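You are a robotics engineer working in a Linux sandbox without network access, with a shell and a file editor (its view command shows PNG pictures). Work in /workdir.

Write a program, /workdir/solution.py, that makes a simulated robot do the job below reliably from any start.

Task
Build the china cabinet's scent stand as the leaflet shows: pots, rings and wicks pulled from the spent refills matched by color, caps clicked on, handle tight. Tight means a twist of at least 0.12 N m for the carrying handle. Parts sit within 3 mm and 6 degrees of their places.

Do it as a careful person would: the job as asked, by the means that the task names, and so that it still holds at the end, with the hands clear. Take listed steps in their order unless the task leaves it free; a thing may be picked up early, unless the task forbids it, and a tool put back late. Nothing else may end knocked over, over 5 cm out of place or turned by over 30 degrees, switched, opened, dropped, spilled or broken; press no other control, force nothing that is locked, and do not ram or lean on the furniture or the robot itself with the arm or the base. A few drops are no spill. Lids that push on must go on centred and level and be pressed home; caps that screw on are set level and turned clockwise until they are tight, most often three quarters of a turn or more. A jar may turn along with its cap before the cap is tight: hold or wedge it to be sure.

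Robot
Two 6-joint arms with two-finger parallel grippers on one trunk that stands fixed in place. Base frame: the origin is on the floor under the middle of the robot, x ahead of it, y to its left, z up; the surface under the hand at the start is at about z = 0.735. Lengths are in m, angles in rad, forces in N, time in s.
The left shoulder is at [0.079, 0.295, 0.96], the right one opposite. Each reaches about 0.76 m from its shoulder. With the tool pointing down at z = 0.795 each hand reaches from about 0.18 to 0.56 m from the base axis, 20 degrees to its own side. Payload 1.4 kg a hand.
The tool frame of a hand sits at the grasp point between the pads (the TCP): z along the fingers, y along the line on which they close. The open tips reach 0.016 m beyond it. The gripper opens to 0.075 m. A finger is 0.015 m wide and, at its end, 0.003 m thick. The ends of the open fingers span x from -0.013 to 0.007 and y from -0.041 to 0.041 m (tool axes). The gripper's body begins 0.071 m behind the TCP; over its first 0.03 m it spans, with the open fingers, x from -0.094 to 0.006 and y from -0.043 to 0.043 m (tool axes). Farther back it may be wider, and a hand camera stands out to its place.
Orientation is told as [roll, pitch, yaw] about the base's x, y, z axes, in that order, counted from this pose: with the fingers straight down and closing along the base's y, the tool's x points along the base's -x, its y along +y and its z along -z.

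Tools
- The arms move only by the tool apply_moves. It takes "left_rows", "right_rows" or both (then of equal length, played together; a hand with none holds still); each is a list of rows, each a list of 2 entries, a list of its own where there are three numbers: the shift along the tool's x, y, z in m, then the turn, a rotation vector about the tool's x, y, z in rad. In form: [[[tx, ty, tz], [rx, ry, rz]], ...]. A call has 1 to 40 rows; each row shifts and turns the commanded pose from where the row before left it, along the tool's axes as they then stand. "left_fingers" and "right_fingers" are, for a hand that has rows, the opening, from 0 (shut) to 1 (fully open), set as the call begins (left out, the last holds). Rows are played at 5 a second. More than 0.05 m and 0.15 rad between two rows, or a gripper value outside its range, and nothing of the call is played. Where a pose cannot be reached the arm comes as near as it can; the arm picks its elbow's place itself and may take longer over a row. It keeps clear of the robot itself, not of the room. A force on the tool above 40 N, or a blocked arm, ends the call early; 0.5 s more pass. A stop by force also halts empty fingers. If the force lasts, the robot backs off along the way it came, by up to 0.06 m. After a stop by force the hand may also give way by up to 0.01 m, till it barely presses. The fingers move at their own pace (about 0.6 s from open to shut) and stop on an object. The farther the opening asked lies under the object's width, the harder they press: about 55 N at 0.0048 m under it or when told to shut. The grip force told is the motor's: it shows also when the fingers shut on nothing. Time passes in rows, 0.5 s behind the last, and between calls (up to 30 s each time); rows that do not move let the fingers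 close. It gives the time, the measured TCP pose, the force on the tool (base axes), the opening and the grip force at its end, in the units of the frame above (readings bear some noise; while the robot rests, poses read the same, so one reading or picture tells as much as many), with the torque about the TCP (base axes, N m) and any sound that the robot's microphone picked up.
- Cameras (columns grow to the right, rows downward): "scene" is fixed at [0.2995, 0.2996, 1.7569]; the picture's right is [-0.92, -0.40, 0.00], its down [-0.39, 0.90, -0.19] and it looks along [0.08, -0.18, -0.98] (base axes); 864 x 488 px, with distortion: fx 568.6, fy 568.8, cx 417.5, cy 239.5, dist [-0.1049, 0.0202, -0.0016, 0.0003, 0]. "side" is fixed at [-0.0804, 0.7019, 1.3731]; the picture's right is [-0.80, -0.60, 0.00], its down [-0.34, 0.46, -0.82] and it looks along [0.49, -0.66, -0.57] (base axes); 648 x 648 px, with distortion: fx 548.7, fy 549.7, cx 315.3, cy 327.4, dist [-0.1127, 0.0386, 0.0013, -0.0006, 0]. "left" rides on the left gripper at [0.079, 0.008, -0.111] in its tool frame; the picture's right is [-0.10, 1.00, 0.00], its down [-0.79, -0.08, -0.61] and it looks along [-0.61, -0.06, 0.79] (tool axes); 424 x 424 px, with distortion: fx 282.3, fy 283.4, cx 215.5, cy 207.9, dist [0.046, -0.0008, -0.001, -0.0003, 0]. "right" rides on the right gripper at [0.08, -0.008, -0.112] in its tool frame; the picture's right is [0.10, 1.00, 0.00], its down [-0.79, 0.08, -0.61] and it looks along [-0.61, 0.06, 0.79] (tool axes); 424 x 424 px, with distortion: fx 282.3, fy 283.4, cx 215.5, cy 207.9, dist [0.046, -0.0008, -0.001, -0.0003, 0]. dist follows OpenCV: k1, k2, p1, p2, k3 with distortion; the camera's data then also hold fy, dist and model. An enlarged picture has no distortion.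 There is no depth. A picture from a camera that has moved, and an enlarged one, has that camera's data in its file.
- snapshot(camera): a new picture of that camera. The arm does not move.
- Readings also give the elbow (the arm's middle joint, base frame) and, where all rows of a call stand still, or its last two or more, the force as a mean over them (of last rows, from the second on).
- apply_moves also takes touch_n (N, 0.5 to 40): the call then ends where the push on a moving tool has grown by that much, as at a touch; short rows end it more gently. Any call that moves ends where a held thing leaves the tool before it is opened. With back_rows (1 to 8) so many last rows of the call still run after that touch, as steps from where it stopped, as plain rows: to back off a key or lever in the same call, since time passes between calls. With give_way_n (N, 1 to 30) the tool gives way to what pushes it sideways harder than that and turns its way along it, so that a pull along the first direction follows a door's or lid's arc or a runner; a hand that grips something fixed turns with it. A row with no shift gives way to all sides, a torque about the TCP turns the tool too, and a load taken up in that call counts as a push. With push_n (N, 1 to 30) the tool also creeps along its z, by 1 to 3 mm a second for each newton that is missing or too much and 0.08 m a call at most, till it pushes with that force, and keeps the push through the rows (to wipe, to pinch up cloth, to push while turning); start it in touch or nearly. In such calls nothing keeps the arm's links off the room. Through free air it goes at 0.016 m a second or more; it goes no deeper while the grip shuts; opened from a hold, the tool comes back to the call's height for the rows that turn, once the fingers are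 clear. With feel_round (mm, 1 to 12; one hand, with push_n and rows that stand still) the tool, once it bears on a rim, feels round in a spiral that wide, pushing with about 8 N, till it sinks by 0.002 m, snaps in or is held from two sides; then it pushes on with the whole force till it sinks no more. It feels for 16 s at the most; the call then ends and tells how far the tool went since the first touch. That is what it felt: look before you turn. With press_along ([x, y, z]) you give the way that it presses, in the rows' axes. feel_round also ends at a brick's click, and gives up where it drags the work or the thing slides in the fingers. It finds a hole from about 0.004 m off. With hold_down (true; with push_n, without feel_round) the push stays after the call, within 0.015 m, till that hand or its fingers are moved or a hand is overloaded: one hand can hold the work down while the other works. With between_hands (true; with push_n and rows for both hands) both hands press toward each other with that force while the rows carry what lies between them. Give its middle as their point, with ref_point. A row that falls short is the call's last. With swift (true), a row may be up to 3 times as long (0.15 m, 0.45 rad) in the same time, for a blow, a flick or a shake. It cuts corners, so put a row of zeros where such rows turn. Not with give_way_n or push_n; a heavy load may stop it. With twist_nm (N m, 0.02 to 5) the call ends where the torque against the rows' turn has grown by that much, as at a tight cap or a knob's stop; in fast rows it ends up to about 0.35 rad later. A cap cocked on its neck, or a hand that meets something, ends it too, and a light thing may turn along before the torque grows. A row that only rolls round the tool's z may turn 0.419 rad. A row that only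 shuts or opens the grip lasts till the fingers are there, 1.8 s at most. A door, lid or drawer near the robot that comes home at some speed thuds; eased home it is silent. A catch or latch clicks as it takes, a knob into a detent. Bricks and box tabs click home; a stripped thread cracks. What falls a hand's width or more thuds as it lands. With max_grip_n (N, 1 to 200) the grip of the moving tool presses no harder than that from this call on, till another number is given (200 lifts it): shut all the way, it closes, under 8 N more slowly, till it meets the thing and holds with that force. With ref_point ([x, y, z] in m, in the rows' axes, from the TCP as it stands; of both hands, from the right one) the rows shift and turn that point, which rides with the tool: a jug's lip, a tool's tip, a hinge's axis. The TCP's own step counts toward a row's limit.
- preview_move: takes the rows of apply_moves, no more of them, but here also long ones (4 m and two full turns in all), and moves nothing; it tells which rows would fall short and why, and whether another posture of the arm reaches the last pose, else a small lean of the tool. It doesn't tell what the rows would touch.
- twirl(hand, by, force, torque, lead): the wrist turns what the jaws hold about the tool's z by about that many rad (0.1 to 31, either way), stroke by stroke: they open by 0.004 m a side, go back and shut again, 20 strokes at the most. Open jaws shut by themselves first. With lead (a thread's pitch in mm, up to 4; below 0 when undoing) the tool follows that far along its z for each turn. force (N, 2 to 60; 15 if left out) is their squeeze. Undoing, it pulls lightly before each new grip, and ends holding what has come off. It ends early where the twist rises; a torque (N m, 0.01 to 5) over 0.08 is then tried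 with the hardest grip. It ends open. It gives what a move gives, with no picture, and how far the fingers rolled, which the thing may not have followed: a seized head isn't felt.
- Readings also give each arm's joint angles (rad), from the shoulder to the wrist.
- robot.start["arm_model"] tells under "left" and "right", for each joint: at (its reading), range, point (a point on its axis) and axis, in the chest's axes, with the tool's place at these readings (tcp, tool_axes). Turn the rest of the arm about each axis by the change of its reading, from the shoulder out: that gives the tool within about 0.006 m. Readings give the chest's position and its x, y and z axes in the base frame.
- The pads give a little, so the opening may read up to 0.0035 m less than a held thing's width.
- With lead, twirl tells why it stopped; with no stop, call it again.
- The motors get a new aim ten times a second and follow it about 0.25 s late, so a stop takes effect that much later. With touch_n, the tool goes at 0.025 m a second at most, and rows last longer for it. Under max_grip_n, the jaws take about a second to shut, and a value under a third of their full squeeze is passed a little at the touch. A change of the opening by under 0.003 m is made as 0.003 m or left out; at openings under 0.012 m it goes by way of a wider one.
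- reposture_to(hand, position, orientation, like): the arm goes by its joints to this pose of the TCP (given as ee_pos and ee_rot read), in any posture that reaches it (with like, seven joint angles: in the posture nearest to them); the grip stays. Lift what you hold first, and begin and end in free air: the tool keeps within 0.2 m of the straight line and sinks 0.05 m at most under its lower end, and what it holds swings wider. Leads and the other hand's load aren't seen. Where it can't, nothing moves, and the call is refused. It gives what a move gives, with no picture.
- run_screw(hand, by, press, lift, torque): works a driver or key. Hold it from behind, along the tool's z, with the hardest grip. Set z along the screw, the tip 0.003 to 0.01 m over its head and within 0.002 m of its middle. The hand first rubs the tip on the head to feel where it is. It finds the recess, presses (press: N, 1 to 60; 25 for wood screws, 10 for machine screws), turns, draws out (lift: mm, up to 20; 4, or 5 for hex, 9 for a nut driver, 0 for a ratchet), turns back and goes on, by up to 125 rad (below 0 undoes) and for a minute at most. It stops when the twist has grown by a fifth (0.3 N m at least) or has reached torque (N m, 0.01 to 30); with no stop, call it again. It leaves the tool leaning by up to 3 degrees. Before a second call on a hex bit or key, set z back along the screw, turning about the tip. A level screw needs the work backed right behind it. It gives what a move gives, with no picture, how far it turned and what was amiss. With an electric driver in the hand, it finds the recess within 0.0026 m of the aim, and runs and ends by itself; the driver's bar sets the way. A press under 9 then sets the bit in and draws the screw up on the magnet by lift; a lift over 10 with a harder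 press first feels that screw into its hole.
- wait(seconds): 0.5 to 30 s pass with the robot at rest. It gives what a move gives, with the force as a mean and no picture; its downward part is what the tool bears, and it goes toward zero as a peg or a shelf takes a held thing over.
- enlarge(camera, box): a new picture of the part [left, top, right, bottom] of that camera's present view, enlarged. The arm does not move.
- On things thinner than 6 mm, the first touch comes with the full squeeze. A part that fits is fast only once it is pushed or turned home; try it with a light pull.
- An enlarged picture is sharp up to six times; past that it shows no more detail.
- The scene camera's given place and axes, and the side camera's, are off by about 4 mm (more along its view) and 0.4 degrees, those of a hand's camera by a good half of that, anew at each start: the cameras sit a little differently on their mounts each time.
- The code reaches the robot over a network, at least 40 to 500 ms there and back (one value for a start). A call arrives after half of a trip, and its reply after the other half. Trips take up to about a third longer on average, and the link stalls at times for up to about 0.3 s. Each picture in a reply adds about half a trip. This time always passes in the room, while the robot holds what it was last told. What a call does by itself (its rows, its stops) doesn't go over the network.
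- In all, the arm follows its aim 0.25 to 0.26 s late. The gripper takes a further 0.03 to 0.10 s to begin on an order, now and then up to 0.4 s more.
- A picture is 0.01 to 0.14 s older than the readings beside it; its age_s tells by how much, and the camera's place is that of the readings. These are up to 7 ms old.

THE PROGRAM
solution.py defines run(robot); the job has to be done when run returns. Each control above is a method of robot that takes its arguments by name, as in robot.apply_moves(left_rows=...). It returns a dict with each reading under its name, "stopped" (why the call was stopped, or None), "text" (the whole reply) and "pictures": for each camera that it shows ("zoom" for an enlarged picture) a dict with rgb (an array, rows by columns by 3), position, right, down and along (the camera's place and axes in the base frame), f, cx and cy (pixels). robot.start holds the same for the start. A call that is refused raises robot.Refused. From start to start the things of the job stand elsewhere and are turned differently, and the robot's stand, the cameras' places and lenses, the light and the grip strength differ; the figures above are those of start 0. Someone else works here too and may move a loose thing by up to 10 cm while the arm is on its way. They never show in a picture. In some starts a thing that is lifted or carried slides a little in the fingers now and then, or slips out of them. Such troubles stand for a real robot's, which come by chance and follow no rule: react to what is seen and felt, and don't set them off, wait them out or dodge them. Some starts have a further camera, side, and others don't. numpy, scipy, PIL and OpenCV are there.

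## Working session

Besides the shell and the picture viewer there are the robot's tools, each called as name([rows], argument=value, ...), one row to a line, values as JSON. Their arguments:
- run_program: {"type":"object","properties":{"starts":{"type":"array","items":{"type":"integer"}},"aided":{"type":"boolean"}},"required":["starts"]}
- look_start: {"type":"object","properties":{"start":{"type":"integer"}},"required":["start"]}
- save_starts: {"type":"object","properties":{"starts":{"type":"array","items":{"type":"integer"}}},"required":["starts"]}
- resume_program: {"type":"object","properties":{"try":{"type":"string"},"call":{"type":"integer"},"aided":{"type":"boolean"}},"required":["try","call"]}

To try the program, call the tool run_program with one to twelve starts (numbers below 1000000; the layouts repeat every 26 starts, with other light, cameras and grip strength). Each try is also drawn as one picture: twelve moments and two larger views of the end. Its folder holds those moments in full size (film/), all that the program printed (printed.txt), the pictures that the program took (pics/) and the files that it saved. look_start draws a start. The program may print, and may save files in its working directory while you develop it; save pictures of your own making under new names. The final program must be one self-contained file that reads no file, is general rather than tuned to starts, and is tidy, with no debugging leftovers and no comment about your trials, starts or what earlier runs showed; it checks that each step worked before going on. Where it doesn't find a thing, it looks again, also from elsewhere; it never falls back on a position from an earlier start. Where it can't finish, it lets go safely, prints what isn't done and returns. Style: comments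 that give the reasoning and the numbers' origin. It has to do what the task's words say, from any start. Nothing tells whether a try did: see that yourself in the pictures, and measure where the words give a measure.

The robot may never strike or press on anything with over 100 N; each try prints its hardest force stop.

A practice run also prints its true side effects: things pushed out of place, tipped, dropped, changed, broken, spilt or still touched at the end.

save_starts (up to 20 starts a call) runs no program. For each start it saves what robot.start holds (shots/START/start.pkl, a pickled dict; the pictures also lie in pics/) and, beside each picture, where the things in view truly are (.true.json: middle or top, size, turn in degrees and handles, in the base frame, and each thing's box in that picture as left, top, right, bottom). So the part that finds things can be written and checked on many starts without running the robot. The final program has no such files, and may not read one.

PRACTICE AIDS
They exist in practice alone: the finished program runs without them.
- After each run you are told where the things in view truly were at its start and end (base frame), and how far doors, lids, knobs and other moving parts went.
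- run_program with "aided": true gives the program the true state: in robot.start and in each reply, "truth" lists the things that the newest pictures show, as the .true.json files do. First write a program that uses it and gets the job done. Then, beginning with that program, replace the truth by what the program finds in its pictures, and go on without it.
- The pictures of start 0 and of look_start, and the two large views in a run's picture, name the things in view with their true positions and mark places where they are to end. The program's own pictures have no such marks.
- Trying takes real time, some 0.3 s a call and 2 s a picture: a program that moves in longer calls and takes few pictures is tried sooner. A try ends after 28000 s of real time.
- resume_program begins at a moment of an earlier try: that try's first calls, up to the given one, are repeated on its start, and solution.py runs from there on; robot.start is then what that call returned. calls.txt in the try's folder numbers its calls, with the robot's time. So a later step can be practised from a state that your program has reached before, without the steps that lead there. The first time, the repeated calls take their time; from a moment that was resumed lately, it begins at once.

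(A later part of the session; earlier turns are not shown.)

View /workdir/pics/m1.png

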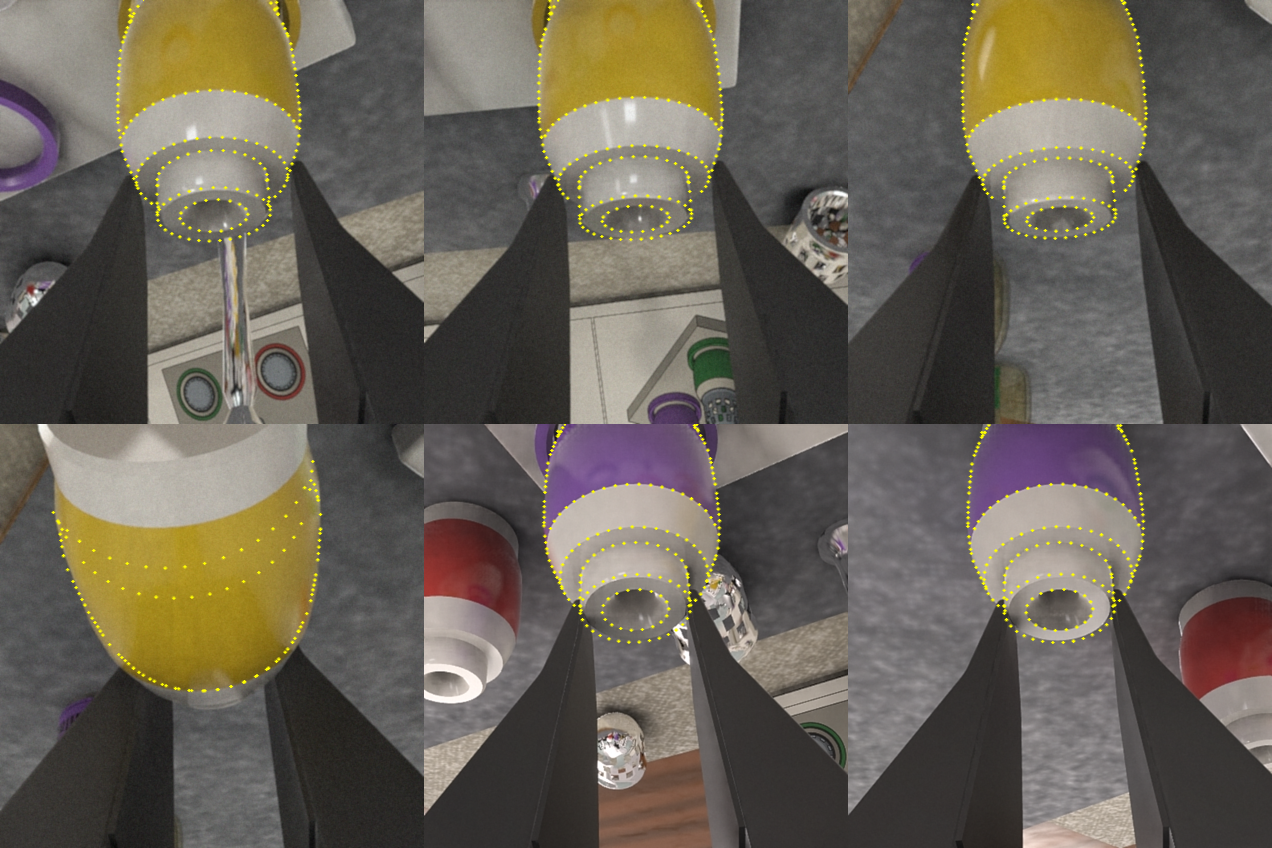

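```bash
cd /workdir; wc -l src/*.py; cat src/g_job.py
```

```text
   430 src/a_base.py
   240 src/b_models.py
   233 src/c_room.py
   249 src/d_arm.py
   353 src/e_sight.py
   240 src/f_plan.py
   685 src/g_job.py
  2430 total


# -------------------------------------------------------------------- the job

# Heights of a part's foot: the wick's over the refill's and the pot's, the handle's over the plate before it is turned.
WICK_IN_REFILL, WICK_IN_POT, HANDLE_ON_STUD = 0.005, 0.008, 0.007
SIDE_GRIP = Pose(UP * 0.018, hand_down(np.pi, np.pi / 2))  # the helping hand on a refill's body
ORDER = ("yellow", "purple", "red", "green")  # the far rings first, so that no hand reaches over a part
TIGHT = 0.12  # N m, as the task asks
HANDLE_OPENING = 0.046  # 9 mm a side round the knob, to go back for the next stroke
THREAD = 4  # turns of 1 mm each, as the stud shows them
# The lean that suits each part's seat best, and the most it may have. At 10 degrees the push on
# a cap passes through the wrist's soft joint instead of bending it.
SEAT_LEANS = {POT: (17, 52), REFILL: (23, 52), WICK: (23, 52), BOTTLE: (20, 52), CAP: (10, 33), HANDLE: (20, 33),
              CAPPED: (17, 52)}
# The leans at which the handle's foot reaches the edge of the hand camera's view, and has left it.
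FOOT_AT_EDGE, FOOT_HIDDEN = 30 * DEG, 38 * DEG

SETBACKS = Trouble, ValueError, cv2.error  # the last two come of a picture with too little in it to work on


class Job:
    """The steps of the work. Each raises Trouble where its check fails."""

    def __init__(self, robot):
        self.arms = Arm(robot, "left"), Arm(robot, "right")
        self.arms[0].other, self.arms[1].other = self.arms[::-1]
        self.room = Room()
        self.eyes = Eyes(robot, self.room, self.arms)
        self.stale = True  # whether things may have moved since the last survey
        self.trying = None  # the tool's pose for the grasp or the seat that is under way
        self.seat = None  # where the part goes that is being put on the stand
        self.second_look = None  # searches the scene camera's last picture for what is still missing
        note('job', self)

    # ---- getting about

    def travel(self, arm, target, opening=None):
        goal = arm.joints_for(target) if isinstance(target, Pose) else target
        if goal is None:
            raise Trouble(f"out of the {arm.name} arm's reach")
        if opening is not None and abs(opening - arm.width) > 0.004:
            arm.grip(opening)
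        way = Space(self.room, arm).route(arm.q, goal, arm.width, arm.load)
        if way is None:
            raise Trouble(f"no clear way for the {arm.name} arm")
        arm.follow(way, 0.75 if arm.thing else 1)

    def park(self, arm):
        """Out of the way; what the hand holds stays as upright as it is."""
        if not arm.parked:
            pitch = np.clip(arm.q[1:4].sum() - arm.rest[1:3].sum(), Q_LOW[3], Q_HIGH[3])
            self.travel(arm, np.r_[arm.rest[:3], pitch, arm.q[4:]] if arm.thing else arm.rest)

    def viewpoint(self, arm, target, yaw, lean, back, height):
        """Takes the open hand over a point, as near to it as the arm reaches."""
        self.park(arm.other)
        out = np.arctan2(*(target - arm.base)[[1, 0]])
        R = turn(heading(out + np.pi / 2) * -lean) @ hand_down(out + yaw)
        places = [Pose(target - heading(out) * (back + more) + UP * height, R) for more in np.arange(0, 0.4, 0.02)]
        self.travel(arm, next((p for p in places if arm.joints_for(p, 0.03) is not None), places[0]), FULL_OPENING)

    def calibrate(self, arm):
        """Six looks at the bare stand, with the wrist turned differently each time."""
        stand, views, found = self.room.stand, [], 0
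        for yaw, lean, back in ((0, 0.15, 0.06), (0.9, 0, 0.09), (1.5, 0.1, 0.1), (0, 0.55, 0.12), (-0.9, 0, 0.09),
                                (-1.5, 0.1, 0.1)):
            self.viewpoint(arm, stand.p, yaw, lean, back, 0.17)
            views.append(arm.look())
            if len(views) in (1, 3):
                arm.find_fingers(views)
            found += arm.locate(views[-1], stand_edges, stand, start=lambda v, p: ring_shift(v, stand, p)) is not None
        note('cal', arm, found, views)
        if found < 4:
            raise Trouble(f"the {arm.name} hand's camera does not find the stand")
        arm.grey = self.eyes.mat_grey(views[0])

    def survey(self):
        """Finds all loose things anew, with the arms out of the scene camera's view."""
        room = self.room
        for arm in self.arms:
            if room.leaflet:
                self.park(arm)
            elif not arm.parked:  # the hands start well above everything and go up and out from there
                arm.follow(np.linspace(arm.q, arm.rest, 30))
        top = self.eyes.overview()
        if room.leaflet:
            self.eyes.check_stand(top)
        else:
            self.eyes.find_fixtures(top)
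        if not self.busy():  # what a hand holds may be meant for one of the pots
            self.eyes.check_pots(top)
        room.missing += [t for t in room.loose if not t.perched]
        room.loose = [t for t in room.loose if t.perched]
        grey = self.eyes.mat_grey(top)
        self.eyes.find_parts(top, grey)
        if room.missing:
            on_stand = any(t.pose for t in room.missing)
            self.second_look = partial(self.eyes.find_parts, self.eyes.overview(), grey, on_stand)
            self.second_look()
        self.stale = False
        note('survey', self)

    def search(self):
        """The hands look for what the scene camera doesn't show, first near where it was last. From 0.2 m up
        they pass over everything. Failing a sure match, a poorer one will do: a close look follows anyway."""
        room, searches = self.room, [self.second_look]
        last = [t.pose.p for t in room.missing if t.pose]
        places = room.mat(lattice([-0.09, 0.09], [-0.3, -0.1, 0.1, 0.3], [0]))  # a look takes in 0.2 by 0.3 m
        for place in sorted(places, key=lambda place: min((norm(place - p) for p in last), default=place[1])):
            if room.missing:
                arm = min(self.arms, key=lambda arm: norm(place - arm.base))
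                with suppress(Trouble):
                    self.viewpoint(arm, place, 0, 0.15, 0.05, 0.2)
                    # Beyond 0.44 m this camera sees the table at more than 50 degrees, and mistakes things.
                    searches.append(partial(self.eyes.find_parts, from_above(arm.look()), arm.grey, far=0.44))
                    searches[-1](least=SURE)
                note('search', arm.name, place, [str(t) for t in room.missing])
        for least, search in product((LIKELY, POSSIBLE), searches):
            if room.missing:
                search(least=least)
                note('search again', least, [str(t) for t in room.missing])

    def seek(self, solid, colour=None):
        """The loose things of a kind."""
        found = [t for t in self.room.loose if t.solid is solid and colour in (None, t.colour)]
        if not found:
            raise Trouble(f"the {Thing(solid, None, colour)} is nowhere to be seen")
        return found

    # ---- taking and setting down

    def fetch(self, things, seat, errand, under=()):
        """Takes the handiest of these things, for its seat or for a move toward it."""
        best, most = np.array(SEAT_LEANS[things[0].solid]) * DEG
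        wary = FOOT_AT_EDGE if things[0].solid is HANDLE else np.inf  # rather than lean more, it is moved first
        leans = [(4 * (lean - best) ** 2 + 2 * MOVE * (lean > wary), lean) for lean in LEANS if abs(lean) <= most]
        things = sorted(things, key=lambda t: min(norm(t.middle - arm.base) for arm in self.arms) - t.upright)
        # If none can be taken, what has fallen within the open fingers' 4 cm of the handiest is laid elsewhere.
        fallen = [t for t in self.room.loose if t.away and not t.upright and t not in things
                  and t.solid.distance(t.pose.inv()(things[0].pose(things[0].solid.skin))).min() < 0.04]
        for thing in things + fallen:
            planner = Planner(self.room, self.arms, thing, under)
            move = planner.laying([])[1] if thing in fallen else planner.first_move(seat, leans)
            if move:
                way, tool = move
                note('plan', self, thing, way, tool)
                if way.rest:
                    errand = partial(self.set_down, rest=way.rest)
                return self.pick(way.arm, thing, tool, errand)
        for thing in things:
            stroke = not thing.upright and Planner(self.room, self.arms, thing).raking()
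            if stroke:
                return self.rake(thing, *stroke)
        raise Trouble(f"the {things[0]} is out of reach")

    def rake(self, thing, arm, tool, stroke):
        """Lays the fingers on a thing with a newton or two and draws it toward the robot."""
        expected, self.stale = thing.middle, True
        self.park(arm.other)
        self.travel(arm, tool + (UP * 0.025 + stroke), RAKE_OPENING)
        with suppress(Trouble):  # the fingers may hide too much of it
            self.eyes.inspect(arm, thing)
        tool = tool + flat(thing.middle - expected)
        note('rake', arm.name, thing, expected, thing.middle, tool.z)
        arm.go(tool + UP * 0.025, 0.01)
        arm.go(tool + UP * -0.008, 0.006)
        arm.shift(stroke, 0.006)
        arm.shift(UP * 0.035)

    def pick(self, arm, thing, tool, errand):
        """Takes a thing from the table, unless a close look calls for another plan."""
        expected, self.trying = copy.copy(thing), tool
        perched, thing.perched = thing.perched, False
        least, most, opening = jaws_for(thing.solid, thing.pose.inv() @ tool)
        self.park(arm.other)
        self.travel(arm, tool.back(STAND_OFF), opening)
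        self.eyes.inspect(arm, thing)
        self.eyes.check_colour(thing)
        was, now = (pose(UP * expected.pose.inv()(tool.p)[2]) for pose in (expected.pose, thing.pose))
        # The grasp follows the thing; one that lies or leans in its whole turn, or at need in its heading only.
        axes = expected.pose.z, thing.pose.z
        turns = [swing(*axes)] if angle_between(thing.pose.z, UP) > 6 * DEG else []
        turns += [EYE if thing.upright else swing(*map(flat, axes))]
        options = []
        for (cost, R), spin, less in product(enumerate(turns), span(8 * DEG, 4 * DEG), (0, 0.003)):
            option = tool.moved(np.r_[now - was, turn_of(turn(UP * spin) @ R)], was).back(less)
            tips = option(whole_hand(FINGER_CORNERS, [ZERO], opening))
            rise = max((self.room.ground(tips, 0.005) + 0.0025 - tips[:, 2]).max(), 0)
            options.append((0.3 * cost + 10 * abs(spin) + 500 * less + 100 * rise, option + UP * rise))
        _, tool = plan_pick(Space(self.room, arm, [thing]), options, opening)
        if tool is None or thing.colour != expected.colour or angle_between(thing.pose.z, expected.pose.z) > 45 * DEG:
            note('replan', thing, tool is None)
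            self.room.shunned.append(self.trying)
            return
        self.close_in(arm, tool)
        if thing.solid is WICK and not thing.upright:  # it is so thin that the tips have to bear on the ground
            arm.shift(UP * -0.010, 0.004)
        self.stale = True
        self.clasp(arm, thing, errand, least, most)
        self.room.loose.remove(thing)
        thing.away = True
        arm.shift(UP * (ENTRY[thing.solid][1] if perched else LIFT), 0.012)

    @staticmethod
    def close_in(arm, tool):
        arm.go(tool.back(0.025))
        arm.go(tool, 0.01)
        arm.settle(tool, 1.0 * MM, tries=3)

    @staticmethod
    def clasp(arm, thing, errand, least, most):
        """Shuts the fingers and checks their opening, which the pads' give puts up to 3.5 mm off."""
        held = arm.pose.inv() @ thing.pose
        arm.grip(0)
        note('clasp', None, arm, thing, held)
        if not least - 0.004 < arm.width < most + 0.004:
            raise Trouble(f"the fingers shut to {arm.width / MM:.1f} mm on the {thing}")
        if arm.width < least + 0.002:  # the pads have brought its axis midway between them
            at = held.inv().p[2] * UP
            R = swing(held.z, held.z * [1, 0, 1]) @ held.R
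            held = Pose(held(at) * [1, 0, 1] - R @ at, R)
        arm.thing, arm.held, arm.errand, arm.setbacks = thing, held, errand, 0

    def let_go(self, arm, more=0.013):
        arm.thing, self.stale = None, True
        arm.grip(arm.width + more)
        arm.shift(-STAND_OFF * arm.pose.z, 0.015)

    def set_down(self, arm, rest):
        """Carries the tool to `rest` and there sets the held thing on the ground."""
        thing = arm.thing
        self.park(arm.other)
        self.travel(arm, rest + UP * 0.03)
        if (rest @ arm.held).z[2] > 0.9:
            self.eyes.in_hand(arm)
            level = rest.moved(np.r_[ZERO, turn_of(swing((rest @ arm.held).z, UP))], rest.p)
            if plan_place(Space(self.room, arm), [(0, level + UP * 0.002)], *arm.load)[1]:
                rest = level
        skin = (rest @ arm.held)(thing.solid.skin)
        rest = rest + UP * (self.room.ground(skin) - skin[:, 2]).max()
        arm.go(rest + UP * 0.008, 0.01)
        arm.go(rest + UP * -0.003, 0.004)
        thing.pose = rest @ arm.held + flat(arm.pose.p - rest.p)
        self.room.loose.append(thing)
        self.let_go(arm)
        note('down', self, arm, thing)

    def put_aside(self, arm):
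        """Sets the held thing down on any free spot: standing, or else the way it hangs."""
        thing, planner = arm.thing, Planner(self.room, self.arms, arm.thing)
        hanging = Pose(R=(arm.pose @ arm.held).R)
        hanging = hanging + -(flat(hanging.z) * thing.solid.height / 2 + UP * hanging(thing.solid.skin)[:, 2].min())
        level = lying(thing.solid, ZERO, 0, thing.solid.height / 2)
        level = [level.spun(spin) for spin in SPINS if abs((level.spun(spin) @ arm.held.inv()).R[2, 1]) < 0.12]
        for poses in ([Pose()] * (thing.solid is not WICK), level, [hanging]):
            def there(spot):
                options = [option for pose in poses for option in round_axis(Pose(spot), pose @ arm.held.inv())]
                return plan_place(planner.spaces[arm], options, *arm.load)

            _, rest = cheapest(planner.spots(arm), there, 2)
            if rest:
                return self.set_down(arm, rest)
        raise Trouble(f"no room to set the {thing} down")

    # ---- putting a part on the stand

    def insert(self, arm, seat, under=(), spins=SPINS, slants=(0,)):
        """Lowers the held part on to its seat. Where it stops on the rim instead, it is lifted and
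        tried a little nearer or farther, the direction that one camera judges worst."""
        entry, hover = ENTRY[arm.thing.solid]
        self.park(arm.other)
        options = [(12 * abs(slant), tool.moved(np.r_[ZERO, slant * tool.R[:, 1]], seat(UP * 0.85 * entry)))
                   for _, tool in round_axis(seat, arm.held.inv(), spins) for slant in slants]
< truncated lines 284-395 >
...(place, turn(UP * -arm.side * yaw * DEG) @ turn([0, -tilt * DEG, 0]))
            mine = bottle.spun(np.pi / 2 - np.arctan2(facing[1], facing[0])) @ held.inv()
            theirs = bottle @ SIDE_GRIP
            stations = [(arm, mine + 0.085 * bottle.z, 0.04, None), (arm.other, theirs.back(STAND_OFF), 0.065, None),
                        (arm, mine, 0.04, (REFILL, held)), (arm.other, theirs, 0.065, None)]
            postures = list(takewhile(lambda q: q is not None, (s[0].joints_for(s[1], 0.05) for s in stations)))
            if len(postures) < len(stations):
                return NOTHING
            gap = min(spaces[s[0]].gap(q, *s[1:]) for q, s in zip(postures, stations))
            return sum(map(awkwardness, postures)) / 2 + narrowness(gap - 0.015), (mine, theirs)

        options = [(cost + (tilt * DEG) ** 2, (place, yaw, tilt)) for cost, place in zip(costs, room.mat(places))
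                   for yaw in (70, 90, 110) for tilt in (0, 15, 30)]
        _, meeting = cheapest(options, surcharge)
        if meeting is None:
            raise Trouble("the hands have no room to meet")
        return meeting

    def pull_wick(self, arm):
        """Hands the bottle to the helper and draws the wick out: 56 mm of it are inside, so 85 mm clear the neck."""
        refill, helper = arm.thing, arm.other
        self.park(helper)
        if not self.eyes.in_hand(arm):
            self.check_bottle(arm)
        mine, theirs = self.plan_meeting(arm, arm.held)
        side_grip = (mine @ arm.held).inv() @ theirs
        self.travel(arm, mine)
        self.eyes.in_hand(arm)
        refill.pose = expected = arm.pose @ arm.held
        self.travel(helper, (expected @ side_grip).back(STAND_OFF), 0.068)
        self.eyes.inspect(helper, refill, 2 * DEG)
        refill.pose = expected + (refill.pose(side_grip.p) - expected(side_grip.p))
        self.close_in(helper, refill.pose @ side_grip)
        errand = partial(self.take_back, meeting=helper.q, grip=arm.held.inv())
        self.clasp(helper, refill, errand, LOW_GRIPS[REFILL][1], LOW_GRIPS[REFILL][1])
        start, arm.heard = arm.pose.p, ""
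        try:
            arm.shift(0.085 * refill.pose.z, 0.006)
        finally:
            note('pull', self, arm)
            if "pop" in arm.heard or not (arm.lost or helper.lost or norm(arm.pose.p - start) < 0.06):
                self.part(arm)

    def part(self, arm):
        """From here on the refill is two things, of which this hand has the wick."""
        refill = arm.thing
        refill.solid = BOTTLE
        arm.thing, arm.errand, arm.setbacks = Thing(WICK, refill.pose, refill.colour), self.insert_wick, 0
        arm.held = arm.held @ Pose(UP * WICK_IN_REFILL)

    def check_bottle(self, arm):
        """A refill that doesn't show in the hand may be down to its bare wick."""
        refill, held, setbacks = arm.thing, arm.held, arm.setbacks
        self.part(arm)
        if self.eyes.in_hand(arm):
            self.room.missing.append(refill)
            raise Trouble(f"the {refill} has fallen off its wick")
        refill.solid = REFILL
        arm.thing, arm.held, arm.errand, arm.setbacks = refill, held, self.pull_wick, setbacks
        raise Trouble(f"the {refill} has shifted in the fingers")

    def take_back(self, helper, meeting, grip):
        """The helper's level hold can't set the bottle down, so the other hand takes it by its top."""
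        bottle, arm = helper.thing, helper.other
        grip, width = Pose(UP * GRIPS[bottle.solid][0], grip.R), GRIPS[bottle.solid][1]
        there = helper.true_at(meeting) @ helper.held @ grip
        self.travel(arm, there.back(STAND_OFF) + UP * 0.02, jaws_for(bottle.solid, grip).opening)
        self.travel(helper, meeting)
        self.eyes.in_hand(helper)
        bottle.pose = expected = helper.pose @ helper.held
        arm.go((expected @ grip).back(STAND_OFF))
        self.eyes.inspect(arm, bottle, 4 * DEG)
        self.close_in(arm, bottle.pose @ grip)
        self.clasp(arm, bottle, self.put_back if bottle.solid is BOTTLE else self.pull_wick, width, width)
        self.let_go(helper, 0.025)

    def put_back(self, arm):
        """Stands a refill where and how it stood, or as nearly so as there is room for."""
        self.park(arm.other)
        options = [(min(20 * spin ** 2, 20) + 100 * norm(shift), (arm.thing.home + shift).spun(spin) @ arm.held.inv())
                   for spin in span(np.pi, 8 * DEG) for shift in [ZERO, *(0.025 * spokes(6))]]
        _, rest = plan_place(Space(self.room, arm), options, *arm.load)
        if rest is None:
            return self.put_aside(arm)
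        refill = arm.thing
        self.set_down(arm, rest)
        refill.away = False

    # ---- the handle

    def plan_stroke(self, arm, held, seat):
        """The longest clockwise turn that the arm can give the handle, as spins from first to last."""
        space, spins = Space(self.room, arm, [self.room.placed(HANDLE)], other=False), np.arange(360, -360, -6) * DEG
        tools = [seat.spun(spin) @ held.inv() for spin in spins[:60]]
        postures = [arm.joints_for(tool, 0.08) for tool in tools]
        free = [q is not None and space.gap(q, tool, HANDLE_OPENING) > 0.004 for q, tool in zip(postures, tools)] * 2
        runs = [(next((n for n in range(36) if not free[i + n]), 36), i) for i in range(60)]
        length, first = max(runs)
        return spins[first:first + length]

    def start_handle(self, arm):
        """Sets the handle on the stud. From then on it is never lifted: the stand would come along."""
        seat = self.room.stand + UP * HANDLE_ON_STUD
        spins = self.plan_stroke(arm, arm.held, seat)
        if len(spins) < 8:
            raise Trouble("no room to turn the handle")
        self.insert(arm, seat, spins=spins[:max(len(spins) // 3, 4)])  # enough choice to look between two pots
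        arm.thing.pose = seat
        self.room.built.append(arm.thing)
        arm.thing = None
        self.screw(arm, arm.held.inv(), spins)

    def resume_handle(self):
        """Takes hold of the handle where it stands on the stud."""
        seat = self.room.placed(HANDLE).pose
        grips = [grip_pose(HANDLE, lean) for lean in LEANS[1:7]]
        plans = [(self.plan_stroke(arm, grip.inv(), seat), arm, grip) for arm in self.arms for grip in grips]
        spins, arm, grip = max(plans, key=lambda plan: min(len(plan[0]), 25) + 5 * plan[2].z[2] ** 2)
        if len(spins) < 8:
            raise Trouble("no room to turn the handle")
        tool = seat.spun(spins[len(spins) // 2]) @ grip
        self.park(arm.other)
        self.travel(arm, tool.back(STAND_OFF), HANDLE_OPENING)
        self.eyes.sight_stand(arm)
        self.close_in(arm, tool)
        arm.grip(0)
        if arm.width < 0.002:  # it has fallen off
            handle, self.room.turns = self.room.placed(HANDLE), 0.0
            self.room.built.remove(handle)
            self.room.missing.append(handle)
        self.regrip_handle(arm)
        self.screw(arm, grip, spins)

    @staticmethod
    def regrip_handle(arm):
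        arm.grip(0)
        if abs(arm.width - GRIPS[HANDLE][1]) > 0.004:
            raise Trouble("the fingers miss the handle")

    def screw(self, arm, grip, spins):
        """Turns the handle stroke by stroke, until it twice stops a twist well over the one asked for."""
        room, seat, stops = self.room, self.room.placed(HANDLE).pose, 0

        def spin_now():
            R = seat.R.T @ (arm.pose @ grip.inv()).R
            return spins.mean() + (np.arctan2(R[1, 0], R[0, 0]) - spins.mean() + np.pi) % (2 * np.pi) - np.pi

        def reading(spin):
            q = arm.joints_for(seat.spun(spin) @ grip, -0.1)
            if q is None:
                raise Trouble("the handle is out of reach")
            return forward(arm.base, q)[0]

        def aims(last, step, rise):
            first = spin_now()
            return [reading(spin) + offset + UP * (rise - min(room.turns, THREAD) * MM)
                    for spin in np.linspace(first, last, int(abs(first - last) / step) + 2)[1:]]

        offset = arm.aim.p - reading(spin_now()).p  # with the few newtons down that keep the thread engaged
        last_turn = room.turns + 7
        while room.turns < last_turn:
            first = spin_now()
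            try:
                # Slowly toward the end, as the arm runs on for a quarter of a second after a stop.
                step = 0.125 if room.turns < THREAD - 1 else 0.06
                arm.play(aims(spins[-1], step, 0), twist_nm=TIGHT * (1.6 + 0.4 * stops))
                stops = 0
            except Trouble as stop:
                if "torque" not in str(stop):
                    raise
                stops = 1 if first - spin_now() > 0.6 else stops + 1
            room.turns += (first - spin_now()) / (2 * np.pi)
            note('stroke', self, arm, room.turns * 2 * np.pi, stops)
            if stops == 2 and room.turns < THREAD - 1:
                raise Trouble("the handle jams")
            if stops == 2:
                room.tight = True
                return self.let_go(arm)
            arm.grip(HANDLE_OPENING)
            arm.play(aims(spins[0], 0.135, 0.004))
            self.regrip_handle(arm)
        raise Trouble("the handle does not come tight")

    # ---- the order of work

    def undone(self):
        """The steps that are still open, in the leaflet's order, and last the bottles that have fallen or strayed."""
        room = self.room
        steps = [(solid, colour) for solid in (POT, WICK, CAP) for colour in ORDER]
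        bottles = [t for t in room.loose + room.missing if t.solid is BOTTLE]
        strays = [(BOTTLE, t.colour) for t in bottles if t.away or not t.upright]
        return [step for step in steps if not room.placed(*step)] + [(HANDLE, None)] * (not room.tight) + strays

    def busy(self):
        """The arms that hold something; a wick goes first, as its hand has to take the bottle back."""
        return sorted((arm for arm in self.arms if arm.thing), key=lambda arm: arm.thing.solid is not WICK)

    def advance(self):
        """Does the next piece of work; False when there is none."""
        room = self.room
        for arm in self.busy():
            arm.errand(arm)
            return True
        if self.stale:
            self.survey()
        for arm in self.arms:
            if arm.grey is None:
                self.calibrate(arm)
        if room.missing:
            self.search()
        if not self.undone():
            return False
        solid, colour = self.undone()[0]
        pot, wick = room.placed(POT, colour), room.placed(WICK, colour)
        about = [t.solid for t in room.loose + room.missing if t.colour == colour]
        if solid is BOTTLE:
            self.fetch(self.seek(BOTTLE, colour), self.seek(BOTTLE, colour)[0].home, self.put_back)
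        elif solid is POT:
            self.fetch(self.seek(CAPPED if CAPPED in about else POT, colour), room.ring(colour), self.seat_pot)
        elif solid is WICK and WICK in about:
            self.fetch(self.seek(WICK, colour), pot.pose + UP * WICK_IN_POT, self.insert_wick, [pot])
        elif solid is WICK:
            self.fetch(self.seek(REFILL, colour), pot.pose, self.pull_wick, [pot])
        elif solid is CAP:
            self.fetch(self.seek(CAP), pot.pose + UP * CAP_ON_POT, self.cap_pot, [pot, wick])
        elif room.placed(HANDLE):
            self.resume_handle()
        else:
            self.fetch(self.seek(HANDLE), room.stand + UP * HANDLE_ON_STUD, self.start_handle)
        return True

    def recover(self):
        """Gets the hands clear after a setback and looks what has moved. What is still held gets
        one more chance in that grip; then it is set down, to be taken anew."""
        self.stale = True
        self.room.shunned += [self.trying] if self.trying else []
        self.arms[0].call("wait", seconds=0.5)
        for arm in self.arms:
            thing, lost = arm.thing, arm.lost
            if lost or thing and thing is arm.other.thing and not arm.other.lost and arm.width > arm.other.width:
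                arm.thing = None
            if lost and arm.other.thing is not thing:
                thing.pose = arm.pose @ arm.held
                over_seat = self.seat is not None and norm(flat(thing.pose.p - self.seat.p)) < 0.006
                thing.perched = over_seat and thing.solid is not HANDLE
                if thing.perched:  # it has fallen straight on to its seat, if it is anywhere on the stand
                    thing.pose = self.seat
                (self.room.loose if thing.perched else self.room.missing).append(thing)
        for arm in sorted(self.arms, key=lambda arm: arm.thing is not None):
            if not arm.parked:
                self.withdraw(arm)
        for arm in self.busy()[:1]:
            arm.setbacks += 1
            if arm.setbacks > (3 if arm.thing.solid in (WICK, BOTTLE) else 1):  # these two are awkward to take anew
                arm.errand = self.put_back if arm.thing.solid is REFILL and arm.setbacks == 2 else self.put_aside
        self.survey()

    @staticmethod
    def withdraw(arm):
        """An empty hand opens and backs out; a full one goes straight up."""
        steps = [0.02 * UP] * 3
        if not arm.thing:
            arm.grip(min(arm.width + 0.015, FULL_OPENING) if arm.width > 0.002 else 0.04)
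            steps = [-0.05 * arm.pose.z, 0.05 * UP]
        for step in steps:
            if arm.joints_for(arm.pose + step, 0.02) is not None:
                arm.shift(step)
            else:  # at the end of a joint's range the shoulder alone lifts it, by about 2 cm
                arm.follow(np.linspace(arm.q, arm.q - 0.05 * np.eye(6)[1], 3))

    def give_up(self):
        """Sets down what the hands still hold and gets them clear."""
        for arm in self.arms:
            for errand in (self.put_back, self.put_aside):
                with suppress(*SETBACKS):
                    if arm.thing and (arm.thing.solid in (REFILL, BOTTLE) or errand == self.put_aside):
                        errand(arm)
            with suppress(*SETBACKS):
                self.park(arm)


def run(robot):
    job, fewest, tries = Job(robot), np.inf, 0
    while tries < 32:  # a step takes two to eight pieces of work if all goes well
        tries += 1
        try:
            if not job.advance():
                print("The scent stand is built.")
                return
        except SETBACKS as trouble:
            print(f"Setback: {trouble}.")
            tries += 1
            try:
                job.recover()
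            except SETBACKS as trouble:
                print(f"Setback: {trouble}.")
        if len(job.undone()) < fewest:
            fewest, tries, job.room.shunned, job.room.refuted = len(job.undone()), 0, [], []
    job.give_up()
    print("Not done:", ", ".join(str(Thing(solid, None, colour)) for solid, colour in job.undone()))
```

```bash
cd /workdir; sed -n 282,398p src/g_job.py
```

```text
            seen = self.eyes.in_hand(arm)
            if not seen or arm.thing.solid is HANDLE and angle_between(arm.held.z, -UP) > FOOT_HIDDEN:
                raise Trouble(f"the {arm.thing} has shifted in the fingers")
            aim = seat + offset * unit(flat(tool.R[:, 0]))
            above = aim.back(-entry - 0.005) @ arm.held.inv()
            arm.go(above, 0.01)
            self.eyes.sight_stand(arm)
            arm.settle(above, point=arm.held.p)
            note('above', self, arm, aim)
            height = self.lower(arm, aim, entry - np.array([0, 4, 8, 13]) * MM)
            note('lowered', self, arm, aim, height)
            if height < entry - 4 * MM:
                return aim
            arm.shift(UP * max(hover - entry, 0.02), 0.01)
        raise Trouble(f"the {arm.thing} does not go in")

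    @staticmethod
    def lower(arm, seat, heights):
        """Lowers the held part's foot step by step down the seat's axis; tells how high it stays."""
        def foot():
            return seat.inv()(arm.pose(arm.held.p))

        level = foot()[2]
        for height in heights:
            arm.shift(seat.R @ (UP * (height - level) - 0.5 * flat(foot())), 0.006)
            level = height
        return foot()[2]

    def leave(self, arm, seat):
        arm.thing.pose = seat
        self.room.built.append(arm.thing)
        self.let_go(arm)

    def check_seated(self, arm, thing):
        """Looks from outside whether a part that was let go sits home."""
        seat = thing.pose
        self.eyes.sight_stand(arm)
        self.room.built.remove(thing)
        self.room.loose.append(thing)
        thing.perched = True
        self.eyes.inspect(arm, thing, 3 * DEG)
        note('left', self, arm, thing, seat)
        # A pot on its ring's rim is 7 mm too high; the camera tells heights to 2 or 3 mm.
        if norm((thing.middle - seat(UP * thing.solid.height / 2)) * [1, 1, 0.8]) > 0.004:
            raise Trouble(f"the {thing} does not sit home")
        thing.pose, thing.perched = seat, False
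        self.room.loose.remove(thing)
        self.room.built.append(thing)

    def seat_pot(self, arm):
        pot, seat = arm.thing, self.room.ring(arm.thing.colour)
        self.insert(arm, seat)
        self.leave(arm, seat)
        self.check_seated(arm, pot)

    def insert_wick(self, arm):
        wick, pot = arm.thing, self.room.placed(POT, arm.thing.colour)
        seat = pot.pose + UP * WICK_IN_POT
        # The mouth leaves it 4 mm each way, so at need it goes in on a slant and drops the rest of the way.
        aim = self.insert(arm, seat, [pot], slants=span(12 * DEG, 6 * DEG))
        self.lower(arm, aim, np.array([28, 16, 6][:1 if angle_between(aim.z, UP) > 3 * DEG else 3]) * MM)
        self.leave(arm, seat)
        self.check_seated(arm, wick)

    def cap_pot(self, arm):
        colour = next(c for c in ORDER if not self.room.placed(CAP, c))
        under = [self.room.placed(solid, colour) for solid in (POT, WICK)]
        seat, arm.heard = under[0].pose + UP * CAP_ON_POT, ""
        self.insert(arm, seat, under)
        if not self.press(arm):
            raise Trouble("the cap does not click")
        arm.thing.colour = colour
        self.leave(arm, seat)

    @staticmethod
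    def press(arm):
        """Presses the held cap down, harder each time, until it is heard to snap on. The robot stops at 40 N."""
        rest = arm.aim
        for force in np.arange(8, 37, 4.0):
            if "snap" in arm.heard:
                break
            try:
                arm.play(arm.line(arm.straining(rest, -UP * force, arm.held.p), 0.008))
            except Trouble:  # the arm gives no more
                break
            finally:
                note('press', None, arm, force)
        arm.play(arm.line(rest, 0.012))
        return "snap" in arm.heard

    # ---- the wicks: one hand lifts the refill by its wick, the other holds the bottle against the pull

    def plan_meeting(self, arm, held):
        """Where the helper holds the bottle's body, level from the far side, while the other hand
        has it from above. That is low over the bare mat and away from the table's edge, so that
        a bottle that falls can be stood up again. Leaning it a little spares both wrists."""
        room, facing = self.room, held.inv().R[:, 1]
        spaces = {a: Space(room, a, other=False) for a in self.arms}
        places = lattice(span(0.09, 0.03) - 0.03, span(0.24, 0.03), np.arange(0.1, 0.23, 0.025))
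        clear = cdist(room.mat(places)[:, :2], spaces[arm].cloud[:, :2]).min(1)
        costs = 15 * np.maximum(-0.03 - places[:, 0], 0) + 15 * np.maximum(0.06 - clear, 0) + 5 * places[:, 2]

        def surcharge(option):
            place, yaw, tilt = option
            bottle = Pose(place, turn(UP * -arm.side * yaw * DEG) @ turn([0, -tilt * DEG, 0]))
            mine = bottle.spun(np.pi / 2 - np.arctan2(facing[1], facing[0])) @ held.inv()
            theirs = bottle @ SIDE_GRIP
            stations = [(arm, mine + 0.085 * bottle.z, 0.04, None), (arm.other, theirs.back(STAND_OFF), 0.065, None),
                        (arm, mine, 0.04, (REFILL, held)), (arm.other, theirs, 0.065, None)]
            postures = list(takewhile(lambda q: q is not None, (s[0].joints_for(s[1], 0.05) for s in stations)))
            if len(postures) < len(stations):
                return NOTHING
            gap = min(spaces[s[0]].gap(q, *s[1:]) for q, s in zip(postures, stations))
            return sum(map(awkwardness, postures)) / 2 + narrowness(gap - 0.015), (mine, theirs)

        options = [(cost + (tilt * DEG) ** 2, (place, yaw, tilt)) for cost, place in zip(costs, room.mat(places))
                   for yaw in (70, 90, 110) for tilt in (0, 15, 30)]
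```

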